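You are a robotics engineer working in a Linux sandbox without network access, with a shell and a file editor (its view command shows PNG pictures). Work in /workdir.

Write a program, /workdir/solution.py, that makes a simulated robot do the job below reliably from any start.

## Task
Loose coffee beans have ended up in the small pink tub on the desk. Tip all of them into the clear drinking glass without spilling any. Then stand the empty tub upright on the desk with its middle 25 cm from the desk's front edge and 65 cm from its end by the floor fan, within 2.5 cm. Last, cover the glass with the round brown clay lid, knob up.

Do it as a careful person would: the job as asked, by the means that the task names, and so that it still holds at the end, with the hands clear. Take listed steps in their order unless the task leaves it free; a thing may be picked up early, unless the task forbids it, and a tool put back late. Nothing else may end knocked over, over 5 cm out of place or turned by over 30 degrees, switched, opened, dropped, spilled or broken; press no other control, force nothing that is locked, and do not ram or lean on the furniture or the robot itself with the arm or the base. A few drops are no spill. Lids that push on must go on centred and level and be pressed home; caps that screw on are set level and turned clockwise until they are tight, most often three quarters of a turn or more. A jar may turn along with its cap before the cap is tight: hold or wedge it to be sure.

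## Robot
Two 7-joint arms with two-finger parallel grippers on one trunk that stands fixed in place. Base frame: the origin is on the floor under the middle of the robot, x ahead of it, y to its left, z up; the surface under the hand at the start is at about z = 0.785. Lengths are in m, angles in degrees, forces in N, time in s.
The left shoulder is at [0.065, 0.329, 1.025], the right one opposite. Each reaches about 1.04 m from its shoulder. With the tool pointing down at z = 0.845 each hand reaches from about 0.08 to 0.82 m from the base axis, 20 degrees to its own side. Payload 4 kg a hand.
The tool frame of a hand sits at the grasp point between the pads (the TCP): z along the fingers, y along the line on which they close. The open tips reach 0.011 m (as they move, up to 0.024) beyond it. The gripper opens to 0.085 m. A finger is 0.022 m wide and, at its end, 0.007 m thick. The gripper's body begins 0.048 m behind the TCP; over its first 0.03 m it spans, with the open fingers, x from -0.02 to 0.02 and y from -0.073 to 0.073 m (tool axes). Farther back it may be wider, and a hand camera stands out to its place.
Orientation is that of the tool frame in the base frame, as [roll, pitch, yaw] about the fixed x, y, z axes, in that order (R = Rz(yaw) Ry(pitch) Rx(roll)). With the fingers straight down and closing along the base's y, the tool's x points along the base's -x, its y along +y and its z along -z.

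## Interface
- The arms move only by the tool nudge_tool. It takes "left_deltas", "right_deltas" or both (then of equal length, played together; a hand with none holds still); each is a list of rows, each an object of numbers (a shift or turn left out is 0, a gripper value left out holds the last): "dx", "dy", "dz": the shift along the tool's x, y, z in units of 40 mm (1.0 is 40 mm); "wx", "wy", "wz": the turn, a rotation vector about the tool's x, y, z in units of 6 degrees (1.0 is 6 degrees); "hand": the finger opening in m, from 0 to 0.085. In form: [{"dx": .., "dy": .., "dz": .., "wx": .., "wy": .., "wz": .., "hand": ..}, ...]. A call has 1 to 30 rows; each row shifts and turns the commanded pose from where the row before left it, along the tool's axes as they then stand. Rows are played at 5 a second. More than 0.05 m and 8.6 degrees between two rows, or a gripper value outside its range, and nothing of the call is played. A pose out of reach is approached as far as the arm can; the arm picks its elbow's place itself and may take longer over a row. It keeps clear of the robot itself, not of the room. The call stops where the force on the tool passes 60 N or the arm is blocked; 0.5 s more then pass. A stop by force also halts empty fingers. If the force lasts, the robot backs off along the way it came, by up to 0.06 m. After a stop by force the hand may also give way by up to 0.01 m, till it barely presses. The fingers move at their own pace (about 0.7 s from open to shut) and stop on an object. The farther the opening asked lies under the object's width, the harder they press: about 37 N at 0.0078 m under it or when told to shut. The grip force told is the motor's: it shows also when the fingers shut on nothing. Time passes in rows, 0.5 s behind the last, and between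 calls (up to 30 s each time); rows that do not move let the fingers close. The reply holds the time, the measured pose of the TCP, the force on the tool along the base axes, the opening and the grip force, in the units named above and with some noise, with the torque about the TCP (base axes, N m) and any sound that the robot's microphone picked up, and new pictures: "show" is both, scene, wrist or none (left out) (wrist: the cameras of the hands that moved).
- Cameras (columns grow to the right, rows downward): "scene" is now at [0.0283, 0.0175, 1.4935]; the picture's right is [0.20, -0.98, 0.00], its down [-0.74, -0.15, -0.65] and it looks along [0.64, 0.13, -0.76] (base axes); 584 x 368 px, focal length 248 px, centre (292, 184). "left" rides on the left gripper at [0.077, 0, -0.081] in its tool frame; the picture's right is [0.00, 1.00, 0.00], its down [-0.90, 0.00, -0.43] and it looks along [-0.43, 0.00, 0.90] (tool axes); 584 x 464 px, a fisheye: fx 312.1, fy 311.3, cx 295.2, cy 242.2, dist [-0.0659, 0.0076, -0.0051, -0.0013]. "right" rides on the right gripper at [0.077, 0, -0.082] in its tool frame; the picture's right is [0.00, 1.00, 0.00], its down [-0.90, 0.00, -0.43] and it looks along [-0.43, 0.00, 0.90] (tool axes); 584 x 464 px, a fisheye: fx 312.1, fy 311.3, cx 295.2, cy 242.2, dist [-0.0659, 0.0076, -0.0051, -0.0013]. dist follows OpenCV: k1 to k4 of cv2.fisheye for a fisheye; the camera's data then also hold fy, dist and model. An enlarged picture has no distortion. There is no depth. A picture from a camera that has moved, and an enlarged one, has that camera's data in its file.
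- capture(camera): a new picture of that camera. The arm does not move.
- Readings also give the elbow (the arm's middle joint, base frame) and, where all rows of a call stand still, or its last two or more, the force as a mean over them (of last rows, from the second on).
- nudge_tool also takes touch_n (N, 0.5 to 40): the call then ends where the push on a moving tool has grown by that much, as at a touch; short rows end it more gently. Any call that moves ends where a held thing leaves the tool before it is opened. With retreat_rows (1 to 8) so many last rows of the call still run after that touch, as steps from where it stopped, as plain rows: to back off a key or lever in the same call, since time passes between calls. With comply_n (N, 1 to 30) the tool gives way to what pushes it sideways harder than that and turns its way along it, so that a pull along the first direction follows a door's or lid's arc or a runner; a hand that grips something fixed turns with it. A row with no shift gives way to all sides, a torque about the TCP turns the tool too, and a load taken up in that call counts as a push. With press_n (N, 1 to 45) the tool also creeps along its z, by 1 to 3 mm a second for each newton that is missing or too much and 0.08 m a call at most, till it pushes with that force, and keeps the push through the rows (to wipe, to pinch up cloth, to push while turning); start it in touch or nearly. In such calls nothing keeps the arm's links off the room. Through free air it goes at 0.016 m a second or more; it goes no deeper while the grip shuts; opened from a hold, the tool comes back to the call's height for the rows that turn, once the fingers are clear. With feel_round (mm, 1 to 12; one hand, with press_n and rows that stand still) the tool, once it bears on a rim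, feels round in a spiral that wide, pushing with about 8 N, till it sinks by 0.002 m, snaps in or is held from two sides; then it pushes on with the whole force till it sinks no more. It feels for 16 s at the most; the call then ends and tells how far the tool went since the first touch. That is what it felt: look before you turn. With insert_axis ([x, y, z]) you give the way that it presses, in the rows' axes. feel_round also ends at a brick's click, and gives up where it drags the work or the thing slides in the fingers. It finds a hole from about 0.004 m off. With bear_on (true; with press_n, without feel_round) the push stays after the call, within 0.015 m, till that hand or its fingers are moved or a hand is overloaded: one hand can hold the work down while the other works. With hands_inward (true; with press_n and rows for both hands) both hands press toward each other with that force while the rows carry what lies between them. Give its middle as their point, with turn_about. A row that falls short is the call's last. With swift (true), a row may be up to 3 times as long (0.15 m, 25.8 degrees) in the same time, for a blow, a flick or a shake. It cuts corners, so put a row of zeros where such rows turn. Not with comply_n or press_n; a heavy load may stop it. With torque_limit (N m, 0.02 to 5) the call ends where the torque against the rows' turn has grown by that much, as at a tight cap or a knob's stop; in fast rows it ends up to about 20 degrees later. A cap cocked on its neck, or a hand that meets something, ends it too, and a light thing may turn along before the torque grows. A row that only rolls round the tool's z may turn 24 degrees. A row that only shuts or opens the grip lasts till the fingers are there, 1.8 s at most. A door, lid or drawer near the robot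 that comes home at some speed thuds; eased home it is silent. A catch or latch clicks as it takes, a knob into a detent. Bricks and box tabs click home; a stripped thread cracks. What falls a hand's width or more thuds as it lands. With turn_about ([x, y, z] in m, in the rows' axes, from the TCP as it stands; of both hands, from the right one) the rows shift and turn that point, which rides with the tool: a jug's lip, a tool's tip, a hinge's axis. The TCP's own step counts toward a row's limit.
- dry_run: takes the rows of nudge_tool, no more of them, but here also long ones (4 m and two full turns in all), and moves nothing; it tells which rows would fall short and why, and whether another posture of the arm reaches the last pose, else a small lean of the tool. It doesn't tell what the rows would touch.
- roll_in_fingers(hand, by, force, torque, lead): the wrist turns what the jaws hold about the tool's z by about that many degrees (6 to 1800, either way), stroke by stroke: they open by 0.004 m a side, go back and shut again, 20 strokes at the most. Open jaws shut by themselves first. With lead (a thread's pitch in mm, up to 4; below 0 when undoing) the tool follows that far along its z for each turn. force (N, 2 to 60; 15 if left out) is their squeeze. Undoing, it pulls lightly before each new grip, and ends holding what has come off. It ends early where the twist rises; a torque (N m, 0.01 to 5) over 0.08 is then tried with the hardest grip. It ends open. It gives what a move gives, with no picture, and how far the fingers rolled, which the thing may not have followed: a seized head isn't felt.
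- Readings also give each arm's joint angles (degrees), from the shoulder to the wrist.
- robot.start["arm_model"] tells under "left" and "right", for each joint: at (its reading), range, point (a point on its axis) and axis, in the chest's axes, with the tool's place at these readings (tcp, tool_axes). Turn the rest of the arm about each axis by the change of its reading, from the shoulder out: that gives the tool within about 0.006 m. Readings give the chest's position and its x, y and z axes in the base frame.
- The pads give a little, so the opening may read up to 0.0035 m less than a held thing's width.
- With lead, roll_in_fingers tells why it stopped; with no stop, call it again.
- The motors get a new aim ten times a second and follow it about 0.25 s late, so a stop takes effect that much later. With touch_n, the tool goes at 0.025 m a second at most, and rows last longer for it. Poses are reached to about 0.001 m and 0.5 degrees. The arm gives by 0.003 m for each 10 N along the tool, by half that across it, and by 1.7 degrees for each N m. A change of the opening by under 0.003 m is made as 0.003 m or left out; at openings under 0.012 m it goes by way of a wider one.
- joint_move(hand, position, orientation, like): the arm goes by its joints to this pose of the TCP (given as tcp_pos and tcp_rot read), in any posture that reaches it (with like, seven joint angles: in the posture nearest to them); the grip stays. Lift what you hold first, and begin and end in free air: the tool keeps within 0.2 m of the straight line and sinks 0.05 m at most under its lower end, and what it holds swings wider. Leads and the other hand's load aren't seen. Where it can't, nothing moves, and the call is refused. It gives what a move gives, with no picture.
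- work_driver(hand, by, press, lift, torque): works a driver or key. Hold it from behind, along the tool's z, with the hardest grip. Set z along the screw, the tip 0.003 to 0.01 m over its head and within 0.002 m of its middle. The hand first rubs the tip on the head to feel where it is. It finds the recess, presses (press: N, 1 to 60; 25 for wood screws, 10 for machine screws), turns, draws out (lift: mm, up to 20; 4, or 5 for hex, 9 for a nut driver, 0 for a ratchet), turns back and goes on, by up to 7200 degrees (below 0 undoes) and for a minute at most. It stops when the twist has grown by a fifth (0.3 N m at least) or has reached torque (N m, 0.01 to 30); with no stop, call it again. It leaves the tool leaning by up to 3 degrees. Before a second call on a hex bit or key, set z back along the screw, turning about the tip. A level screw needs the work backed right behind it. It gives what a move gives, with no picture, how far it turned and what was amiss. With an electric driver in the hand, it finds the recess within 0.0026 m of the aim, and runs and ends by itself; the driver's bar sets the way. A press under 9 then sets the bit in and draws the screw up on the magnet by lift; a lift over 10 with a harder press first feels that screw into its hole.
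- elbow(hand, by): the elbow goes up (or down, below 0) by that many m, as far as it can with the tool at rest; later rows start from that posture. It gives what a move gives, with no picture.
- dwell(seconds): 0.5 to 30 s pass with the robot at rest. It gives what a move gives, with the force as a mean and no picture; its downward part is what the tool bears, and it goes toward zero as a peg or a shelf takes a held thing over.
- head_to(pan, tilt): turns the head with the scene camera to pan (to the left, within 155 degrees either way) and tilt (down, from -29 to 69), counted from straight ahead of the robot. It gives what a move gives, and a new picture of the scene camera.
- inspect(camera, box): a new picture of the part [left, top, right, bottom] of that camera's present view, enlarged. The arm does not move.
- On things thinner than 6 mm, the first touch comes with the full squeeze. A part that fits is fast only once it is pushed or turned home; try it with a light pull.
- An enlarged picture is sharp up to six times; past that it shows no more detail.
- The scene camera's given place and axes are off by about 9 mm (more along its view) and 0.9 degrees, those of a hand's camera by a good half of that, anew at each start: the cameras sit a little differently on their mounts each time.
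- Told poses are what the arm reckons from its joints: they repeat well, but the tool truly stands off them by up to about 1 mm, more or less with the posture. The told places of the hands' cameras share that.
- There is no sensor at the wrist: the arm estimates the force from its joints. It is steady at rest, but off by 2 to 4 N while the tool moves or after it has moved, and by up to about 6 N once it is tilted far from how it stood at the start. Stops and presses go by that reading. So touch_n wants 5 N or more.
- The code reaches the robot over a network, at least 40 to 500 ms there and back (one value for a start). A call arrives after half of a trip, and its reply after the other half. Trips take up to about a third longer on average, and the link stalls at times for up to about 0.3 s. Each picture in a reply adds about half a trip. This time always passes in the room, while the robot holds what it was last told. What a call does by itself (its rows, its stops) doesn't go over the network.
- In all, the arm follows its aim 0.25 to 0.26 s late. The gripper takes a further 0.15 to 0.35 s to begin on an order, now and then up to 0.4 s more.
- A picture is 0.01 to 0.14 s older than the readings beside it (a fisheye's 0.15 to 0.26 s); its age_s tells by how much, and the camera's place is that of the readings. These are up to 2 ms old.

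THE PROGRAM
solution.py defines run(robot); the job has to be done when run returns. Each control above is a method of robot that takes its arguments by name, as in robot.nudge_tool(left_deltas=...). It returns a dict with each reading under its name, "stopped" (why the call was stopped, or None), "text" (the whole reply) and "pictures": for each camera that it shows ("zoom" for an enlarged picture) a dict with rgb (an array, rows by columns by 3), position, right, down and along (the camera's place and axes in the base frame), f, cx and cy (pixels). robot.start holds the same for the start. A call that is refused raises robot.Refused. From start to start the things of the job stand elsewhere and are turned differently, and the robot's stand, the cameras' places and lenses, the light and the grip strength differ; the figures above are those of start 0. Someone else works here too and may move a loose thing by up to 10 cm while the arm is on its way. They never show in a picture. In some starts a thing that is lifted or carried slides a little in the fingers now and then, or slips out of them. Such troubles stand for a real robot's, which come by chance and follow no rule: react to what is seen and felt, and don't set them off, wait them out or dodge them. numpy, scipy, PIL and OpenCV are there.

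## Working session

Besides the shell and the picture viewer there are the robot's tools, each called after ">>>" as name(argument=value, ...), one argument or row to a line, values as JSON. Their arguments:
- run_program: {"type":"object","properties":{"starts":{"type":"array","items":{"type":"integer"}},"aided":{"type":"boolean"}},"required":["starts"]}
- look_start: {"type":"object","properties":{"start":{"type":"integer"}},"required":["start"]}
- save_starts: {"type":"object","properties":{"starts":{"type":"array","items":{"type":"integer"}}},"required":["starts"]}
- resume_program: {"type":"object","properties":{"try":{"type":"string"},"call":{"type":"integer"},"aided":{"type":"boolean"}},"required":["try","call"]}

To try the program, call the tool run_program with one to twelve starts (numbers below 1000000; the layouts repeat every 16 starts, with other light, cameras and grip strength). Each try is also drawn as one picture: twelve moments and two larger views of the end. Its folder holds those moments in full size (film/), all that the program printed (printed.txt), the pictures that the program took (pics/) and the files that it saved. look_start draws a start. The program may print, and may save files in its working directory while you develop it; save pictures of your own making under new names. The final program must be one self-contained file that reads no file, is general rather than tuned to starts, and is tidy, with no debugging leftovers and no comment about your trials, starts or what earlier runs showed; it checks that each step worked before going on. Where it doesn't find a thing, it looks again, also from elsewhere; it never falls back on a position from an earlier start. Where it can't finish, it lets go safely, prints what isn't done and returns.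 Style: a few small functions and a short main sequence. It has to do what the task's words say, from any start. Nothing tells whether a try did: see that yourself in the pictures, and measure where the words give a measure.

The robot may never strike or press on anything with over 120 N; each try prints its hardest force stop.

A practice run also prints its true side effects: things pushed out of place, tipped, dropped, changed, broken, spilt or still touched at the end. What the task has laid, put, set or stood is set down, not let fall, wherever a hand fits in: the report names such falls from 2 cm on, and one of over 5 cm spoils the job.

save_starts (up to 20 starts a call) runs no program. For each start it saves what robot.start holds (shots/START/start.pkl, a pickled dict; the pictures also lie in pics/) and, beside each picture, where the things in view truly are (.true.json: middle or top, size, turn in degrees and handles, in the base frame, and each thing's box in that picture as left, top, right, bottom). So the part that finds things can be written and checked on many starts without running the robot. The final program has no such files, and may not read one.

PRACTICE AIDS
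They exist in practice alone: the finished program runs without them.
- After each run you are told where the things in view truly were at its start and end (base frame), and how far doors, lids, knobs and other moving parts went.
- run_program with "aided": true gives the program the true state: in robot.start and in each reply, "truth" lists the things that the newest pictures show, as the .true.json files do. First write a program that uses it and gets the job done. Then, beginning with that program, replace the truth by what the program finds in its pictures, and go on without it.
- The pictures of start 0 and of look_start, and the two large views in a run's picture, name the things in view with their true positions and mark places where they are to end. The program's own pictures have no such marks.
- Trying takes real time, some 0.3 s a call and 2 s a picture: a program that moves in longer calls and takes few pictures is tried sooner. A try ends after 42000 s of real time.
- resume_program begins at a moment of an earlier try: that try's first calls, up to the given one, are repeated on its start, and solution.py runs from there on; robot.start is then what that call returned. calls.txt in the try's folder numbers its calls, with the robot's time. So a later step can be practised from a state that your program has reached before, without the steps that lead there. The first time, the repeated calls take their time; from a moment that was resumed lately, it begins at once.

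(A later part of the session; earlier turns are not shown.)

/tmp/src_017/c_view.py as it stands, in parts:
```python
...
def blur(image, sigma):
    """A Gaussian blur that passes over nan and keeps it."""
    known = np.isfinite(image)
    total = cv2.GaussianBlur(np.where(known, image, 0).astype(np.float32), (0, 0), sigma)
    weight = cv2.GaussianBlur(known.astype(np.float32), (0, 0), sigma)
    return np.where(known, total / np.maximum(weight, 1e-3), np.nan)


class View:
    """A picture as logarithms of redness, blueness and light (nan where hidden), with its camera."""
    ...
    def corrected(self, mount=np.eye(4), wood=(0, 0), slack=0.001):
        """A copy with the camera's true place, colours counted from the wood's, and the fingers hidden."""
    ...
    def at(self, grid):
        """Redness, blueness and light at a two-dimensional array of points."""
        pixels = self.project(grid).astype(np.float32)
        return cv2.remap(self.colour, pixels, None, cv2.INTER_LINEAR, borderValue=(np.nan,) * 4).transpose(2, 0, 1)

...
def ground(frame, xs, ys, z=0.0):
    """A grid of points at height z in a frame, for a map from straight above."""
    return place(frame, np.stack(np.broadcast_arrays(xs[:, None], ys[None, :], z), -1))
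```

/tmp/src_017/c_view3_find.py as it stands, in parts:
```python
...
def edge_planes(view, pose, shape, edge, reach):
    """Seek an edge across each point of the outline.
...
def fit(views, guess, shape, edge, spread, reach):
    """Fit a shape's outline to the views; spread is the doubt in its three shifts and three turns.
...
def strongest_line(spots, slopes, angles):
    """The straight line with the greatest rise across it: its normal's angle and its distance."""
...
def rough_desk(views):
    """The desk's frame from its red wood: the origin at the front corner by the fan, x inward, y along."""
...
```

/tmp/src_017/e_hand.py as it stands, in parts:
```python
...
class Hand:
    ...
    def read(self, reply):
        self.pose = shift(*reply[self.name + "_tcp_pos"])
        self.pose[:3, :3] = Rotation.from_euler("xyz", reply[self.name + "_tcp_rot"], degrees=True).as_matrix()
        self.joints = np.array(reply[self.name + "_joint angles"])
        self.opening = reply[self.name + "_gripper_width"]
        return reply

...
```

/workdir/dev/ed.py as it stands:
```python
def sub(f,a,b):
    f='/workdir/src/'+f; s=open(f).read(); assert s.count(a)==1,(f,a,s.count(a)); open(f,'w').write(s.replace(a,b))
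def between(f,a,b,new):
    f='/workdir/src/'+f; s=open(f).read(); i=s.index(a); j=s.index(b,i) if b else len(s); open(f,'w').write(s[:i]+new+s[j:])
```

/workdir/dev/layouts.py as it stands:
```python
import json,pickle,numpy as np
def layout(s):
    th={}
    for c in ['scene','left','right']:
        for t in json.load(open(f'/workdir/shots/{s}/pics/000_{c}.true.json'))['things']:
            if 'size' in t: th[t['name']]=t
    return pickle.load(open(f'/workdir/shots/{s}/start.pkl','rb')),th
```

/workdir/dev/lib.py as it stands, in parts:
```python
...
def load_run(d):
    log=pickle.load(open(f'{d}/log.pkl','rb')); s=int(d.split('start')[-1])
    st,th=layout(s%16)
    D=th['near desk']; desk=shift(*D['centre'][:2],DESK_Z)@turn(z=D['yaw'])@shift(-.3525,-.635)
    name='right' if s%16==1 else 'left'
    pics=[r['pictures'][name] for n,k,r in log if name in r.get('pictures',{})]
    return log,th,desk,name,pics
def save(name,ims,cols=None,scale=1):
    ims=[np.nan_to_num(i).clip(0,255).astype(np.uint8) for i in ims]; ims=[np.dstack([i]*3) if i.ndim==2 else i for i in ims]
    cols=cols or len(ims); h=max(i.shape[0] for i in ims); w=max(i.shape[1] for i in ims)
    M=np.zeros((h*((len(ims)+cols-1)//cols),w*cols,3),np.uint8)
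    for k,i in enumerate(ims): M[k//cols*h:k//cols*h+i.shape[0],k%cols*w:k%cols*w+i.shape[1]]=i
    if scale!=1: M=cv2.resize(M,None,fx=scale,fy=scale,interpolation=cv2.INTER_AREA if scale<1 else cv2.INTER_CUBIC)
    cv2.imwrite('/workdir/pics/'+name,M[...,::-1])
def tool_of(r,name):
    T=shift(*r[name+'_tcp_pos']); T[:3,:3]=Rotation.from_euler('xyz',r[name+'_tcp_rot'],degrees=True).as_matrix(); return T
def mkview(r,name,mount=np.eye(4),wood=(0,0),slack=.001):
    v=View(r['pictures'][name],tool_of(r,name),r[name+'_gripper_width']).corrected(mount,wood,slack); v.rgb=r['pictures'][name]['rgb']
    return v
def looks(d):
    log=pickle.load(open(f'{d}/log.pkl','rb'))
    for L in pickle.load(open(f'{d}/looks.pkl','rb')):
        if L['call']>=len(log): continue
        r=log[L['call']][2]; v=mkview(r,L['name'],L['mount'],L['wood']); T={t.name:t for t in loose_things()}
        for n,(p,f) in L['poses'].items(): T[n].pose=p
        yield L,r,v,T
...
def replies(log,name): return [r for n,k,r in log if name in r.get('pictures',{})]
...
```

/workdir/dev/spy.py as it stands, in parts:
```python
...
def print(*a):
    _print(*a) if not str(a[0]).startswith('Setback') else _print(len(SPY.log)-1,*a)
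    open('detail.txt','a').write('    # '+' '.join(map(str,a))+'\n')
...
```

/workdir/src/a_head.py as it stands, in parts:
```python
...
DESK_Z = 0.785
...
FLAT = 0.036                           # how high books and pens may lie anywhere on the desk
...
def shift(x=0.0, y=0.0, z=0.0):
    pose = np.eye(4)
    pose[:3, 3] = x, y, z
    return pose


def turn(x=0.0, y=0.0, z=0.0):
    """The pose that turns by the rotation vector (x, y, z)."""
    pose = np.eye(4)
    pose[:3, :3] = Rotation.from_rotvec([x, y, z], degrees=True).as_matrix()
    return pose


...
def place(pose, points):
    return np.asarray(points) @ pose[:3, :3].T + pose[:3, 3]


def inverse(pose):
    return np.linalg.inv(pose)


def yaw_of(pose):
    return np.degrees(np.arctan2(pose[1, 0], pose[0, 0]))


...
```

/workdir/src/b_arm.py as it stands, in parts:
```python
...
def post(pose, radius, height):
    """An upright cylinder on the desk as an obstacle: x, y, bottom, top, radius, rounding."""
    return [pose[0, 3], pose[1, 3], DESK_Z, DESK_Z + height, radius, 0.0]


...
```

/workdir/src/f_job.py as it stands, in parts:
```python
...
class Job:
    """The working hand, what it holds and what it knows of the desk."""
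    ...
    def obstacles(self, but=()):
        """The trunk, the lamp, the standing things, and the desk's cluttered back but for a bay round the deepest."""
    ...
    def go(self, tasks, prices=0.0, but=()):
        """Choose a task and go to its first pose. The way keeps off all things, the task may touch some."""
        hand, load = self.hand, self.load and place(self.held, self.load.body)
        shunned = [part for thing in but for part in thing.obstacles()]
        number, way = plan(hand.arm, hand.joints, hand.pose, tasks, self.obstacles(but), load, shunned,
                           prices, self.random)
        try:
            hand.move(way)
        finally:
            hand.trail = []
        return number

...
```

```bash
cd /workdir && python3 - <<'EOF'
exec(open('/workdir/dev/ed.py').read())
sub('f_job.py','''        shunned = [part for thing in but for part in thing.obstacles()]
''','''        shunned = [post(self.desk, 5, FLAT / 2)] + [part for thing in but for part in thing.obstacles()]
''')
EOF
export OMP_NUM_THREADS=1 OPENBLAS_NUM_THREADS=1; (python3 dev/sim.py 0.1 2 > /tmp/sim0.txt 2>&1 &  python3 dev/sim.py 0.1 1 > /tmp/sim1.txt 2>&1; wait); cat /tmp/sim0.txt /tmp/sim1.txt; for s in 33 47 49; do echo == $s; cat runs/017_start$s/detail.txt | cut -c1-170; done
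```

```text
 0 ok  rows 313 spare 23 elbow 1.07 atlas 59 lampbase 128 organiser 146 5s {'tub': [0.39, 0.76], 'glass': [0.23, 0.84], 'lid': [0.1, 0.64]}   
 1 ok  rows 365 spare 5 elbow 1.23 pen 101 clock 105 phone 170 7s {'tub': [0.3, 0.57], 'glass': [0.12, 0.72], 'lid': [0.14, 0.37]}   
 2 ok  rows 330 spare 12 elbow 1.17 lampbase 91 organiser 123 atlas 125 5s {'tub': [0.42, 0.74], 'glass': [0.21, 0.86], 'lid': [0.07, 0.36]}   
 3 ok  rows 302 spare 19 elbow 1.18 books 22 atlas 49 pen 172 6s {'tub': [0.34, 0.89], 'glass': [0.17, 0.82], 'lid': [0.09, 0.29]}   
 4 ok  rows 292 spare 5 elbow 1.14 lampbase 44 books 48 organiser 56 6s {'tub': [0.48, 0.84], 'glass': [0.12, 0.66], 'lid': [0.24, 0.44]}   
 5 ok  rows 354 spare 12 elbow 1.16 books 58 atlas 59 lampbase 126 6s {'tub': [0.41, 0.87], 'glass': [0.15, 0.89], 'lid': [0.06, 0.5]}   
 6 ok  rows 331 spare 16 elbow 1.22 atlas 60 clock 69 pen 131 8s {'tub': [0.37, 0.61], 'glass': [0.07, 0.82], 'lid': [0.12, 0.47]}   
 7 ok  rows 276 spare 17 elbow 1.21 atlas 67 clock 97 pen 133 8s {'tub': [0.38, 0.65], 'glass': [0.06, 0.67], 'lid': [0.05, 0.55]}   
 8 ok  rows 347 spare 22 elbow 1.18 atlas 85 pen 111 books 125 8s {'tub': [0.35, 0.77], 'glass': [0.06, 0.86], 'lid': [0.2, 0.45]}   
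 9 ok  rows 337 spare 17 elbow 1.24 atlas 82 clock 122 lampbase 132 7s {'tub': [0.39, 0.69], 'glass': [0.06, 0.87], 'lid': [0.13, 0.42]}   
10 ok  rows 290 spare 32 elbow 1.17 clock 54 atlas 80 lampbase 87 7s {'tub': [0.43, 0.64], 'glass': [0.15, 0.87], 'lid': [0.04, 0.31]}   
11 ok  rows 381 spare 24 elbow 1.14 books 36 atlas 51 organiser 96 9s {'tub': [0.44, 0.88], 'glass': [0.09, 0.95], 'lid': [0.06, 0.36]}   
12 ok  rows 303 spare 27 elbow 1.11 lampbase 104 atlas 121 books 128 7s {'tub': [0.41, 0.76], 'glass': [0.21, 0.87], 'lid': [0.07, 0.68]}   
13 ok  rows 365 spare 19 elbow 1.10 lampbase 38 organiser 49 books 73 8s {'tub': [0.49, 0.83], 'glass': [0.05, 0.74], 'lid': [0.12, 0.44]}   
14 ok  rows 357 spare 10 elbow 1.20 atlas 106 clock 135 books 149 9s {'tub': [0.33, 0.66], 'glass': [0.23, 0.84], 'lid': [0.11, 0.38]}   
15 ok  rows 328 spare 24 elbow 1.11 books 37 atlas 50 organiser 127 9s {'tub': [0.41, 0.89], 'glass': [0.05, 0.78], 'lid': [0.08, 0.64]}   
 0 ok  rows 290 spare 10 elbow 1.24 atlas 80 lampbase 113 books 128 4s {'tub': [0.41, 0.8], 'glass': [0.23, 0.84], 'lid': [0.05, 0.61]}   
 1 ok  rows 269 spare 6 elbow 1.21 clock 96 pen 126 phone 183 6s {'tub': [0.25, 0.64], 'glass': [0.12, 0.72], 'lid': [0.14, 0.37]}   
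 2 ok  rows 360 spare 20 elbow 1.13 lampbase 13 organiser 61 atlas 62 4s {'tub': [0.51, 0.71], 'glass': [0.13, 0.81], 'lid': [0.07, 0.36]}   
 3 ok  rows 283 spare 22 elbow 1.16 atlas 59 books 75 lampbase 156 5s {'tub': [0.37, 0.85], 'glass': [0.18, 0.87], 'lid': [0.09, 0.29]}   
 4 ok  rows 294 spare 6 elbow 1.15 lampbase 44 books 48 organiser 56 6s {'tub': [0.48, 0.84], 'glass': [0.12, 0.66], 'lid': [0.19, 0.46]}   
 5 ok  rows 321 spare 15 elbow 1.01 books 42 atlas 62 lampbase 85 6s {'tub': [0.44, 0.83], 'glass': [0.15, 0.89], 'lid': [0.07, 0.45]}   
 6 ok  rows 272 spare 22 elbow 1.23 clock 69 atlas 83 pen 102 8s {'tub': [0.37, 0.61], 'glass': [0.11, 0.83], 'lid': [0.08, 0.5]}   
 7 ok  rows 278 spare 21 elbow 1.21 atlas 67 clock 85 lampbase 113 6s {'tub': [0.4, 0.66], 'glass': [0.06, 0.67], 'lid': [0.05, 0.55]}   
 8 ok  rows 350 spare 20 elbow 1.15 atlas 73 pen 111 books 146 8s {'tub': [0.32, 0.73], 'glass': [0.06, 0.86], 'lid': [0.22, 0.5]}   
 9 ok  rows 349 spare 20 elbow 1.12 atlas 83 pen 113 clock 122 6s {'tub': [0.39, 0.69], 'glass': [0.11, 0.8], 'lid': [0.2, 0.46]}   
10 ok  rows 371 spare 20 elbow 1.22 lampbase 61 atlas 93 organiser 100 6s {'tub': [0.46, 0.7], 'glass': [0.07, 0.86], 'lid': [0.04, 0.31]}   
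11 ok  rows 362 spare 23 elbow 1.19 books 56 lampbase 74 organiser 84 8s {'tub': [0.45, 0.84], 'glass': [0.14, 0.86], 'lid': [0.06, 0.36]}   
12 ok  rows 273 spare 29 elbow 1.17 clock 8 lampbase 34 atlas 95 6s {'tub': [0.48, 0.62], 'glass': [0.21, 0.87], 'lid': [0.07, 0.68]}   
13 ok  rows 331 spare 25 elbow 1.14 books 56 organiser 69 lampbase 75 9s {'tub': [0.46, 0.85], 'glass': [0.05, 0.74], 'lid': [0.12, 0.44]}   
14 ok  rows 284 spare 31 elbow 1.11 atlas 80 clock 101 lampbase 102 6s {'tub': [0.41, 0.69], 'glass': [0.23, 0.84], 'lid': [0.11, 0.38]}   
15 ok  rows 328 spare 21 elbow 1.11 books 38 atlas 61 organiser 127 9s {'tub': [0.41, 0.89], 'glass': [0.08, 0.84], 'lid': [0.12, 0.64]}   
== 33
    # call 7 ['right hand out of reach, approached as far as the arm can: row 10 (row 10: joint 4 at its end (1 is at the shoulder); short by 0.019 m and 2.0 degrees']
    # call 9 ['right hand out of reach, approached as far as the arm can: row 1 (row 1: joint 4 at its end (1 is at the shoulder); short by 0.02 m and 3.0 degrees)']
    # call 11 ['right hand out of reach, approached as far as the arm can: row 1 (row 1: joint 4 at its end (1 is at the shoulder); short by 0.012 m and 3.0 degrees)']
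    # Setback: the desk's edges are not where they seemed to be.
    # Setback: the desk's edges are not where they seemed to be.
 38 t90 survey right spot [ 0.5611 -0.4325]: tube[2,-1,1] glasse[2,-1,0] lide[1,-2,0]
    #  38 t90 survey right spot [ 0.5611 -0.4325]: tube[2,-1,1] glasse[2,-1,0] lide[1,-2,0]
 40 t104 confirm/take: tube[1,0,1]
 42 t106 confirm/take: tube[1,-1,1]
 44 t110 confirm/take: tube[1,0,1]
 47 t114 take BEANS: tub*e[3,0,-2] tilt 2/0 fit 1.00 w3
 49 t121 confirm/tip_beans BEANS: tub*e[1,-1,-2] tilt 3/2 fit 1.00 w3 glasse[-1,1,0]
 51 t128 confirm/tip_beans BEANS: tub*e[2,1,-1] tilt 45/45 fit 1.00 w3 glasse[1,-1,0]
 53 t134 confirm/tip_beans BEANS: tub*e[2,1,-1] tilt 70/70 fit 1.00 w3 glasse[2,1,0]
 55 t140 tip_beans BEANS: tub*e[2,0,-2] tilt 84/85 fit 1.00 w3
 57 t144 tip_beans BEANS: tub*e[1,-1,-1] tilt 100/100 fit 1.00 w3
 59 t149 tip_beans BEANS: tub*e[1,-2,-1] tilt 115/115 fit 1.00 w3
 61 t154 tip_beans: tub*e[1,-2,0] tilt 135/135 fit 1.00 w3
 65 t173 set_down: tub*e[3,0,-3] tilt 2/0 fit 1.00 w3
 68 t178 set_down: tub*e[2,-1,-2] tilt 1/2 fit 1.00 w3
 71 t182 confirm/set_down: tube[1,-1,1]
 73 t188 confirm/take: lide[0,-1,0]
 75 t191 confirm/take: lide[0,-1,0]
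 77 t194 confirm/take: lide[0,-1,0]
 80 t198 take: lid*e[0,-1,-1] tilt 0/0 fit 1.00 w20
 82 t204 confirm/cover_glass: glasse[2,0,0] lid*e[1,0,0] tilt 2/0 fit 1.00 w20
 84 t207 set_down: lid*e[1,0,0] tilt 1/1 fit 0.86 w20
 87 t211 set_down: lid*e[1,0,1] tilt 0/0 fit 0.82 w20
 90 t215 confirm/set_down: lide[1,0,0]
 92 t218 locate/stand_tub: tube[1,-1,1]
    # Done.
== 47
 14 t70 locate/survey:
    #  14 t70 locate/survey:
 16 t75 locate/survey:
    #  16 t75 locate/survey:
 18 t82 locate/survey:
    #  18 t82 locate/survey:
 20 t85 locate/survey:
    #  20 t85 locate/survey:
 22 t92 locate/survey:
    #  22 t92 locate/survey:
 24 t97 locate/survey: glasse[1,0,0]
    #  24 t97 locate/survey: glasse[1,0,0]
 24 t97 survey left spot [0.7014 0.1904]: tube[4,2,1] glasse[1,0,0] lide[0,0,0]
    #  24 t97 survey left spot [0.7014 0.1904]: tube[4,2,1] glasse[1,0,0] lide[0,0,0]
 26 t108 confirm/take: tube[0,0,1]
 28 t111 confirm/take: tube[1,0,1]
 30 t115 confirm/take: tube[0,0,1]
 33 t120 take BEANS: tub*e[0,0,0] tilt 1/0 fit 1.00 w3
 35 t130 confirm/tip_beans BEANS: tub*e[1,1,-1] tilt 2/2 fit 1.00 w3 glasse[0,1,0]
 37 t136 confirm/tip_beans BEANS: tub*e[0,0,-1] tilt 45/46 fit 1.00 w3 glasse[0,0,0]
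 39 t143 confirm/tip_beans BEANS: tub*e[1,1,0] tilt 70/70 fit 1.00 w3 glasse[0,0,0]
 41 t149 tip_beans BEANS: tub*e[0,1,0] tilt 87/85 fit 1.00 w3
 43 t155 tip_beans BEANS: tub*e[-1,0,0] tilt 99/99 fit 1.00 w3
 45 t160 tip_beans BEANS: tub*e[-1,-1,0] tilt 114/115 fit 1.00 w3
 47 t166 tip_beans: tub*e[-1,-1,1] tilt 135/135 fit 1.00 w3
 51 t185 set_down: tub*e[0,0,0] tilt 0/2 fit 1.00 w3
 54 t192 set_down: tub*e[0,0,1] tilt 1/1 fit 1.00 w3
 57 t197 confirm/set_down: tube[0,0,1]
 59 t202 confirm/take: lide[0,0,0]
    # call 60 MOVED teapot lid [0.569, 0.183, 0.8] [0.525, 0.22, 0.8]
    # call 61 MOVED teapot lid [0.525, 0.22, 0.8] [0.514, 0.229, 0.8]
 61 t205 confirm/take:
    # Setback: the lid is not where it was expected.
 65 t213 locate/cover_glass: lide[1,0,0]
 67 t219 confirm/take: lide[1,1,0]
 69 t222 confirm/take: lide[1,1,0]
 71 t227 confirm/take: lide[1,1,0]
 74 t232 take: lid*e[0,1,1] tilt 2/0 fit 1.00 w20
 76 t236 confirm/cover_glass: glasse[0,1,0] lid*e[1,1,1] tilt 1/2 fit 0.96 w20
 78 t239 set_down: lid*e[1,1,1] tilt 1/2 fit 0.96 w20
 81 t245 set_down: lid*e[0,2,1] tilt 1/2 fit 0.96 w20
 84 t250 confirm/set_down: lide[0,1,0]
 86 t256 locate/stand_tub: tube[0,1,1]
    # Done.
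== 49
 12 t42 survey right spot [ 0.5597 -0.4309]: tube[-1,-1,1] glasse[0,1,0] lide[-1,1,0]
    #  12 t42 survey right spot [ 0.5597 -0.4309]: tube[-1,-1,1] glasse[0,1,0] lide[-1,1,0]
 14 t57 confirm/take: tube[-1,0,1]
 16 t60 confirm/take: tube[-1,0,1]
 18 t63 confirm/take: tube[-1,0,1]
 21 t67 take BEANS: tub*e[0,0,0] tilt 1/0 fit 1.00 w3
 23 t75 confirm/tip_beans BEANS: tub*e[1,0,0] tilt 1/1 fit 1.00 w3 glasse[0,0,0]
 25 t81 confirm/tip_beans BEANS: tub*e[0,1,1] tilt 46/45 fit 1.00 w3 glasse[0,-1,0]
 27 t88 confirm/tip_beans BEANS: tub*e[1,1,1] tilt 69/69 fit 1.00 w3 glasse[0,0,0]
 29 t94 tip_beans BEANS: tub*e[0,-1,0] tilt 84/85 fit 1.00 w3
 31 t98 tip_beans BEANS: tub*e[0,0,0] tilt 101/100 fit 1.00 w3
 33 t103 tip_beans BEANS: tub*e[0,-1,0] tilt 115/115 fit 0.98 w3
 35 t108 tip_beans: tub*e[0,0,1] tilt 134/135 fit 1.00 w3
 39 t126 set_down: tub*e[1,0,-1] tilt 2/0 fit 1.00 w3
 42 t131 set_down: tub*e[1,0,-2] tilt 0/2 fit 1.00 w3
 45 t135 confirm/set_down: tube[0,0,1]
 47 t142 confirm/take: lide[1,0,0]
    # call 48 MOVED teapot lid [0.281, -0.549, 0.8] [0.308, -0.508, 0.8]
    # call 49 MOVED teapot lid [0.308, -0.508, 0.8] [0.313, -0.501, 0.8]
 49 t145 confirm/take: lide[0,-1,0]
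    # Setback: the lid is not where it was expected.
 53 t150 confirm/take: lide[1,0,0]
 55 t152 confirm/take: lide[1,-1,0]
 57 t156 confirm/take: lide[1,0,0]
 60 t159 take: lid*e[1,0,1] tilt 0/0 fit 0.96 w19
 62 t166 confirm/cover_glass: glasse[0,0,0] lid*e[0,1,2] tilt 1/0 fit 1.00 w20
 64 t168 set_down: lid*e[0,0,1] tilt 2/1 fit 0.96 w19
 67 t173 set_down: lid*e[0,1,0] tilt 1/1 fit 0.93 w19
 70 t177 confirm/set_down: lide[0,0,0]
 72 t181 locate/stand_tub: tube[0,0,1]
    # Done.
```

```bash
cd /workdir && ls shots | tr '\n' ' '; cat > dev/rough.py <<'EOF'
exec(open('/workdir/dev/lib.py').read())
exec(compile(open('/workdir/src/g_main.py').read(),'g_main','exec'))
class Fake:
    def __init__(s,st): s.start=st
def starts():
    for d in sorted(glob.glob('/workdir/shots/*'),key=lambda d:int(d.split('/')[-1])):
        yield int(d.split('/')[-1]),pickle.load(open(d+'/start.pkl','rb'))
    for d in sorted(glob.glob('/workdir/runs/01[6-9]_*')+glob.glob('/workdir/runs/02*')):
        if os.path.exists(d+'/log.pkl'): yield int(d.split('start')[-1]),pickle.load(open(d+'/log.pkl','rb'))[0][2]
if __name__=='__main__':
  for s,st in starts():
    _,th=layout(s%16)
    D=th['near desk']; desk=shift(*D['centre'][:2],DESK_Z)@turn(z=D['yaw'])@shift(-.3525,-.635)
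    job=Job(Fake(st)); E=inverse(desk)@job.desk
    print(s,s%16,job.hand.name,((place(E,[0,.65,0])-[0,.65,0])*1000).round()[:2],round(yaw_of(E),1), '<<<' if np.abs(place(E,[0,.65,0])-[0,.65,0]).max()>.03 else '')
EOF
python3 dev/rough.py
```

```text
0 1 10 11 12 13 14 15 2 3 4 5 6 7 8 9 0 0 left [-7.  3.] 0.0 
1 1 right [-5. 10.] -1.0 
2 2 left [-7. -2.] 0.0 
3 3 left [-7.  3.] 0.0 
4 4 left [-2. 12.] 0.0 
5 5 left [-8. -7.] -0.0 
6 6 left [ 1. 10.] -1.0 
7 7 left [-7. 23.] 0.0 
8 8 left [-7. -8.] 0.0 
9 9 left [-7. 23.] 0.0 
10 10 left [ -7. -17.] 0.0 
11 11 left [-7. -2.] 0.0 
12 12 left [-2. -2.] 0.0 
13 13 left [-7. -7.] 0.0 
14 14 left [  3. -12.] 0.0 
15 15 left [-2. 23.] 0.0 
32 0 left [-7.  7.] 0.0 
33 1 right [ -2. 348.] 0.0 <<<
34 2 left [ -9. -10.] 1.0 
35 3 left [-12.   3.] 0.0 
36 4 left [-7. 28.] 0.0 
37 5 left [-14.  -4.] 1.0 
38 6 left [ -2. -12.] 0.0 
39 7 left [-7.  3.] 0.0 
40 8 left [-4. 10.] -1.0 
41 9 left [3. 3.] 0.0 
42 10 left [-2. 13.] 0.0 
43 11 left [-2. 12.] 0.0 
33 1 right [ -2. 348.] 0.0 <<<
34 2 left [ -9. -10.] 1.0 
39 7 left [-7.  3.] 0.0 
43 11 left [-2. 12.] 0.0 
44 12 left [-2. -7.] 0.0 
45 13 left [-2.  3.] 0.0 
46 14 left [-9.  9.] -1.0 
47 15 left [-2. -2.] 0.0 
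48 0 left [-7. 13.] 0.0 
49 1 right [-7. 23.] 0.0 
50 2 left [ -2. -12.] 0.0 
51 3 left [ -2. -17.] 0.0 
```

```bash
cd /workdir && python3 - <<'EOF'
exec(open('/workdir/dev/lib.py').read())
log,th,desk,name,pics=load_run('runs/017_start33')
st=log[0][2]; P=st['pictures']
views=[View(P['scene'])]+[View(P[n],tool_of(st,n),.085).corrected(slack=.006) for n in('left','right')]
grid=ground(desk,np.arange(-.2,.8,.003),np.arange(-.4,1.5,.003))
ims=[P[n]['rgb'] for n in('scene','left','right')]
maps=[cv2.resize(np.nan_to_num(128+500*v.at(grid)[0],nan=0).astype(np.float32),(584,308)) for v in views]
save('r33.png',ims+maps,3)
EOF
```

```text
(no output)
```

View /workdir/pics/r33.png

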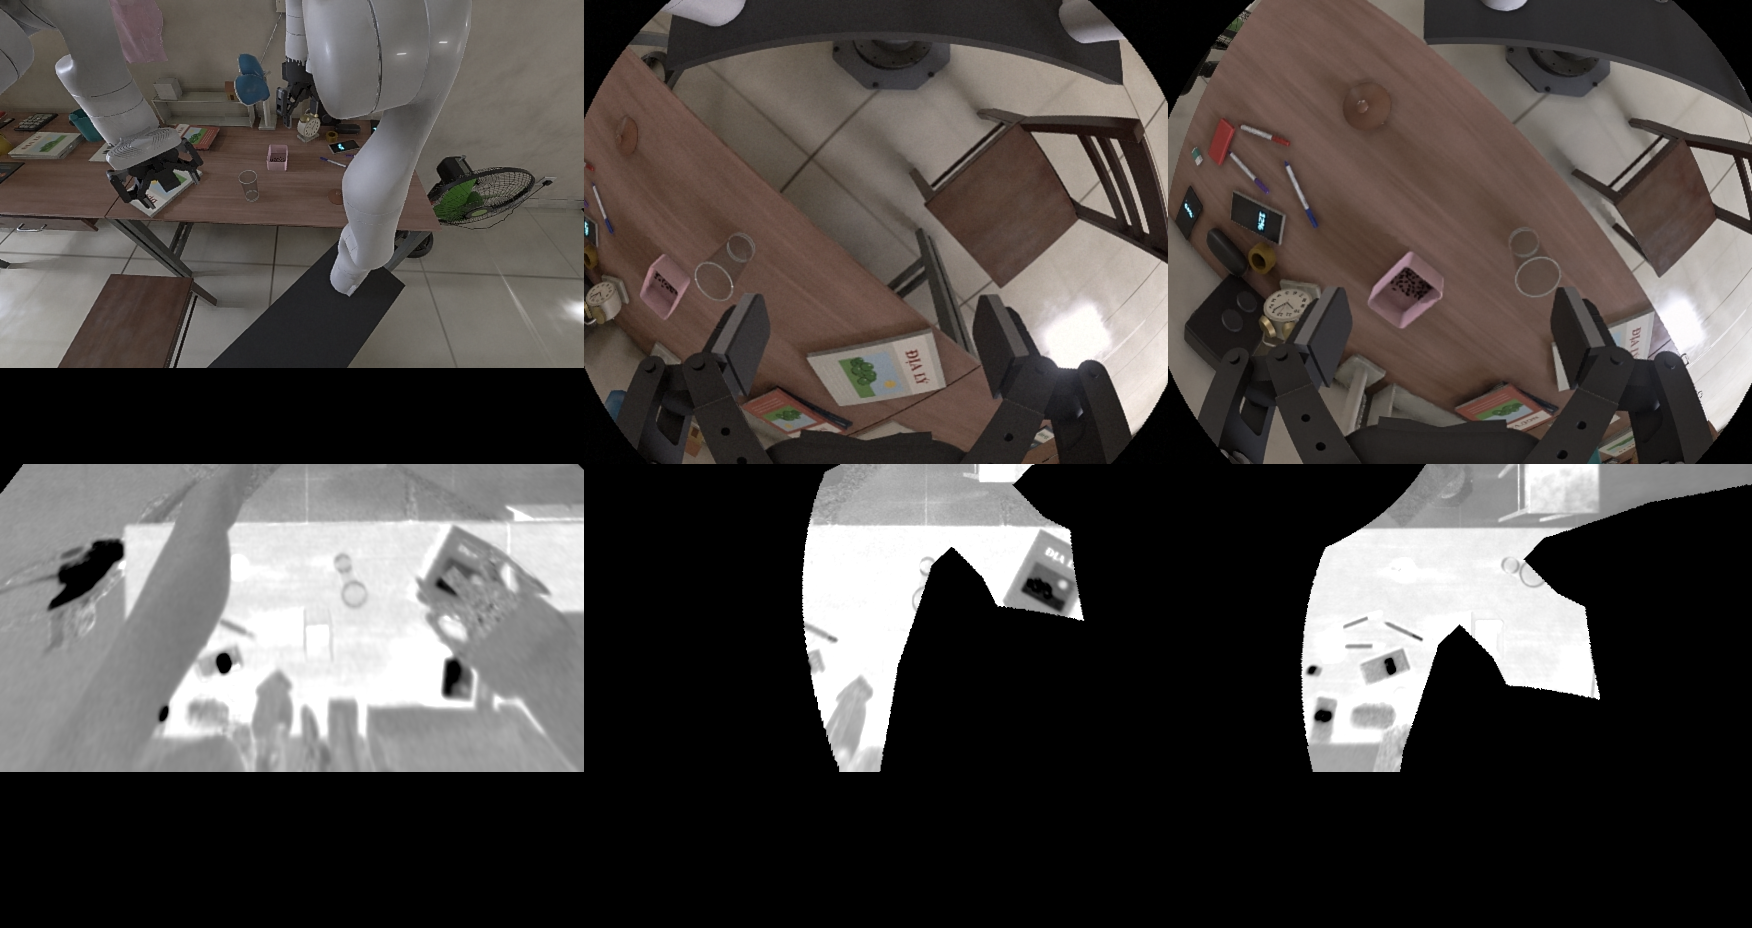

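```bash
cd /workdir && python3 - <<'EOF'
exec(open('/workdir/dev/ed.py').read())
between('c_view3_find.py','def rough_desk(views):','def find_lamp','''def rough_desk(views):
    """The desk's frame from its red wood: the origin at the front corner by the fan, x inward, y along."""
    grid = ground(shift(z=DESK_Z), np.arange(-0.3, 1.2, 0.004), np.arange(-1.1, 1.1, 0.004))
    reds = np.array([blur(view.at(grid)[0], 1.2) for view in views])
    slopes = np.stack(np.gradient(reds, axis=(1, 2)), -1)
    steep = np.nan_to_num(np.linalg.norm(slopes, axis=-1)) > 0.012
    spots = np.array([grid[..., :2]] * len(views))
    yaw, front = strongest_line(spots[steep], slopes[steep], range(-80, 81))
    depth, along = np.moveaxis(spots @ turn(z=yaw)[:2, :2] - (front, 0), -1, 0)
    strip = (depth > 0.03) & (depth < 0.2) & np.isfinite(reds)
    wood = np.array([inside & (red > np.percentile(np.r_[red[inside], 0], 80) - 0.06) for red, inside in zip(reds, strip)])
    near = steep & (depth > 0) & (depth < 0.4) & (along < np.percentile(along[wood], 1) + 0.03)
    return turn(z=yaw) @ shift(front, strongest_line(spots[near], slopes[near], [yaw + 90])[1], DESK_Z)


''')
EOF
python3 dev/rough.py | tr '\n' ';'
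cat > dev/rough2.py <<'EOF'
exec(open('/workdir/dev/lib.py').read())
for d in sorted(glob.glob('/workdir/runs/01[6-9]_*')+glob.glob('/workdir/runs/02*')):
    if not os.path.exists(d+'/looks.pkl'): continue
    log,th,desk,name,pics=load_run(d); L=pickle.load(open(d+'/looks.pkl','rb'))
    if not L: continue
    L=L[0]; R=replies(log[1:],name)
    for k in (range(3) if d.endswith('017_start33') else [0]):
        views=[mkview(r,name,L['mount'],L['wood']) for r in R[5*k:5*k+5]]
        D=rough_desk(views); E=inverse(desk)@D
        D2,fits,ins=fit(views, D, desk_shape, wood_edge, [0.05, 0.05, 0, 0, 0, 3], 0.02); E2=inverse(desk)@D2
        print(d[-11:],((place(E,[0,.65,0])-[0,.65,0])*1000).round()[:2],round(yaw_of(E),1),((place(E2,[.25,.65,0])-[.25,.65,0])*1000).round()[:2],round(fits,2),round(ins,2))
EOF
python3 dev/rough2.py
```

```text
0 0 left [-7.  3.] 0.0 ;1 1 right [-5. 10.] -1.0 ;2 2 left [-7. -2.] 0.0 ;3 3 left [-7.  3.] 0.0 ;4 4 left [-2. 12.] 0.0 ;5 5 left [-8. -7.] -0.0 ;6 6 left [ 1. 10.] -1.0 ;7 7 left [-7. 23.] 0.0 ;8 8 left [-7. -8.] 0.0 ;9 9 left [-7. 23.] 0.0 ;10 10 left [ -7. -17.] 0.0 ;11 11 left [-7. -2.] 0.0 ;12 12 left [-2. -2.] 0.0 ;13 13 left [-7. -7.] 0.0 ;14 14 left [  3. -12.] 0.0 ;15 15 left [-2. 23.] 0.0 ;32 0 left [-7.  7.] 0.0 ;33 1 right [-2.  3.] 0.0 ;34 2 left [ -9. -10.] 1.0 ;35 3 left [-12.   3.] 0.0 ;36 4 left [-7. 28.] 0.0 ;37 5 left [-14.  -4.] 1.0 ;38 6 left [ -2. -12.] 0.0 ;39 7 left [-7.  3.] 0.0 ;40 8 left [-4. 10.] -1.0 ;41 9 left [3. 3.] 0.0 ;42 10 left [-2. 13.] 0.0 ;43 11 left [-2. 12.] 0.0 ;33 1 right [-2.  3.] 0.0 ;34 2 left [ -9. -10.] 1.0 ;39 7 left [-7.  3.] 0.0 ;43 11 left [-2. 12.] 0.0 ;44 12 left [-2. -7.] 0.0 ;45 13 left [-2.  3.] 0.0 ;46 14 left [-9.  9.] -1.0 ;47 15 left [-2. -2.] 0.0 ;48 0 left [-7. 13.] 0.0 ;49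 1 right [-7. 23.] 0.0 ;50 2 left [ -2. -12.] 0.0 ;51 3 left [ -2. -17.] 0.0 ;016_start32 [-2. -2.] 0.0 [-1. -2.] 0.63 0.42
016_start34 [3. 3.] 0.0 [1. 2.] 0.71 0.4
016_start35 [3. 3.] 0.0 [1. 2.] 0.73 0.38
016_start36 [3. 3.] 0.0 [1. 3.] 0.73 0.36
016_start37 [2. 3.] -0.0 [1. 3.] 0.73 0.43
016_start38 [-2. -2.] 0.0 [-2. -1.] 0.75 0.47
016_start39 [-2.  3.] 0.0 [-2.  1.] 0.7 0.4
016_start40 [3. 3.] 0.0 [1. 1.] 0.66 0.43
016_start41 [3. 3.] 0.0 [1. 1.] 0.73 0.42
016_start42 [3. 3.] 0.0 [1. 1.] 0.74 0.37
016_start43 [ 6. 15.] -1.0 [2. 8.] 0.64 0.35
017_start33 [ 6. 95.] -1.0 [ 2. 92.] 0.47 0.4
017_start33 [  3. -17.] 0.0 [  3. -17.] 0.58 0.42
017_start33 [3. 3.] 0.0 [3. 1.] 0.72 0.51
017_start34 [ 6. 10.] -1.0 [2. 2.] 0.74 0.36
017_start39 [3. 3.] 0.0 [-0.  2.] 0.71 0.37
017_start43 [8. 8.] 0.0 [5. 6.] 0.65 0.35
017_start44 [3. 3.] 0.0 [2. 2.] 0.71 0.42
017_start45 [3. 3.] 0.0 [1. 2.] 0.66 0.47
017_start46 [ 3. -2.] 0.0 [ 2. -0.] 0.71 0.37
017_start47 [6. 5.] -1.0 [2. 1.] 0.75 0.36
017_start48 [ 2. 10.] -1.0 [0. 4.] 0.67 0.35
017_start49 [5. 5.] -1.0 [1. 2.] 0.58 0.42
017_start50 [6. 5.] -1.0 [2. 1.] 0.7 0.42
017_start51 [ 3. -2.] 0.0 [ 2. -1.] 0.71 0.36
```

```bash
cd /workdir && cat > dev/rough2.py <<'EOF'
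exec(open('/workdir/dev/lib.py').read())
for d in sorted(glob.glob('/workdir/runs/01[7-9]_*')+glob.glob('/workdir/runs/02*')):
    if not os.path.exists(d+'/looks.pkl'): continue
    log,th,desk,name,pics=load_run(d); L=pickle.load(open(d+'/looks.pkl','rb'))
    if not L: continue
    L=L[0]; R=replies(log[1:],name)
    for k in (range(3) if d.endswith('017_start33') else [0]):
        views=[mkview(r,name,L['mount'],L['wood']) for r in R[5*k:5*k+5]]
        D=rough_desk(views); E=inverse(desk)@D
        D2,fits,ins=fit(views, D, desk_shape, wood_edge, [0.05, 0.05, 0, 0, 0, 3], 0.02); E2=inverse(desk)@D2
        o=''
        for v in views:
            pts,nm,lv,ins_,tot=edge_planes(v,D2,desk_shape,wood_edge,.003); m=(place(D2,pts)*nm).sum(1)-lv; e=pts[:,0]>0; ok=np.abs(m)<.0018
            o+=f' | {ins_} F{(ok&~e).sum()}/{(~e).sum()} E{(ok&e).sum()}/{e.sum()}'
        print(d[-11:],((place(E2,[.25,.65,0])-[.25,.65,0])*1000).round()[:2],round(fits,2),o)
EOF
python3 dev/rough2.py; python3 - <<'EOF'
exec(open('/workdir/dev/lib.py').read())
ims=[]
for d in ('runs/017_start49','runs/017_start47'):
    log,th,desk,name,pics=load_run(d); ims+=[p['rgb']*1.3 for p in pics[1:6]]
save('surv.png',ims,5,.68)
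EOF
```

```text
017_start33 [ 2. 92.] 0.47  | 71 F22/22 E2/2 | 30 F30/30 E0/0 | 51 F17/20 E4/4 | 51 F18/21 E3/3 | 46 F17/20 E3/3
017_start33 [  3. -17.] 0.58  | 77 F26/29 E14/15 | 34 F31/33 E0/0 | 65 F15/15 E22/23 | 25 F25/25 E0/0 | 61 F9/9 E9/10
017_start33 [3. 1.] 0.72  | 74 F25/27 E38/40 | 78 F33/33 E37/43 | 71 F12/12 E40/41 | 31 F27/31 E0/0 | 66 F16/16 E3/3
017_start34 [2. 2.] 0.74  | 69 F24/26 E34/38 | 30 F30/30 E0/0 | 32 F0/0 E27/27 | 30 F29/30 E0/0 | 63 F17/17 E4/5
017_start39 [-0.  2.] 0.71  | 73 F23/26 E35/42 | 32 F32/32 E0/0 | 32 F0/0 E26/26 | 30 F29/30 E0/0 | 66 F15/16 E3/3
017_start43 [5. 6.] 0.65  | 73 F25/27 E30/31 | 28 F28/28 E0/0 | 26 F0/0 E22/22 | 28 F18/22 E0/0 | 65 F15/16 E4/4
017_start44 [2. 2.] 0.71  | 74 F28/29 E32/37 | 65 F29/29 E23/29 | 32 F0/0 E27/27 | 28 F27/27 E0/0 | 65 F19/19 E1/1
017_start45 [1. 2.] 0.66  | 81 F23/24 E41/42 | 74 F32/32 E31/34 | 34 F1/1 E26/26 | 33 F30/32 E0/0 | 77 F12/13 E2/2
017_start46 [ 2. -0.] 0.71  | 76 F28/30 E34/38 | 30 F30/30 E0/0 | 32 F0/0 E27/29 | 29 F29/29 E0/0 | 67 F17/17 E3/3
017_start47 [2. 1.] 0.75  | 74 F28/29 E36/40 | 30 F30/30 E0/0 | 31 F0/0 E25/25 | 29 F29/29 E0/0 | 64 F17/17 E4/4
017_start48 [0. 4.] 0.67  | 71 F24/25 E33/35 | 29 F29/29 E0/0 | 30 F0/0 E17/17 | 29 F29/29 E0/0 | 62 F15/15 E1/1
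017_start49 [1. 2.] 0.58  | 72 F23/26 E35/37 | 31 F29/31 E0/0 | 66 F10/10 E12/14 | 29 F28/29 E0/0 | 65 F15/15 E1/1
017_start50 [2. 1.] 0.7  | 75 F28/30 E34/38 | 60 F31/31 E18/24 | 33 F0/0 E26/26 | 30 F28/30 E0/0 | 69 F20/20 E2/2
017_start51 [ 2. -1.] 0.71  | 73 F26/27 E33/40 | 28 F28/28 E0/0 | 31 F1/1 E26/27 | 28 F24/27 E0/0 | 67 F19/19 E4/4
```

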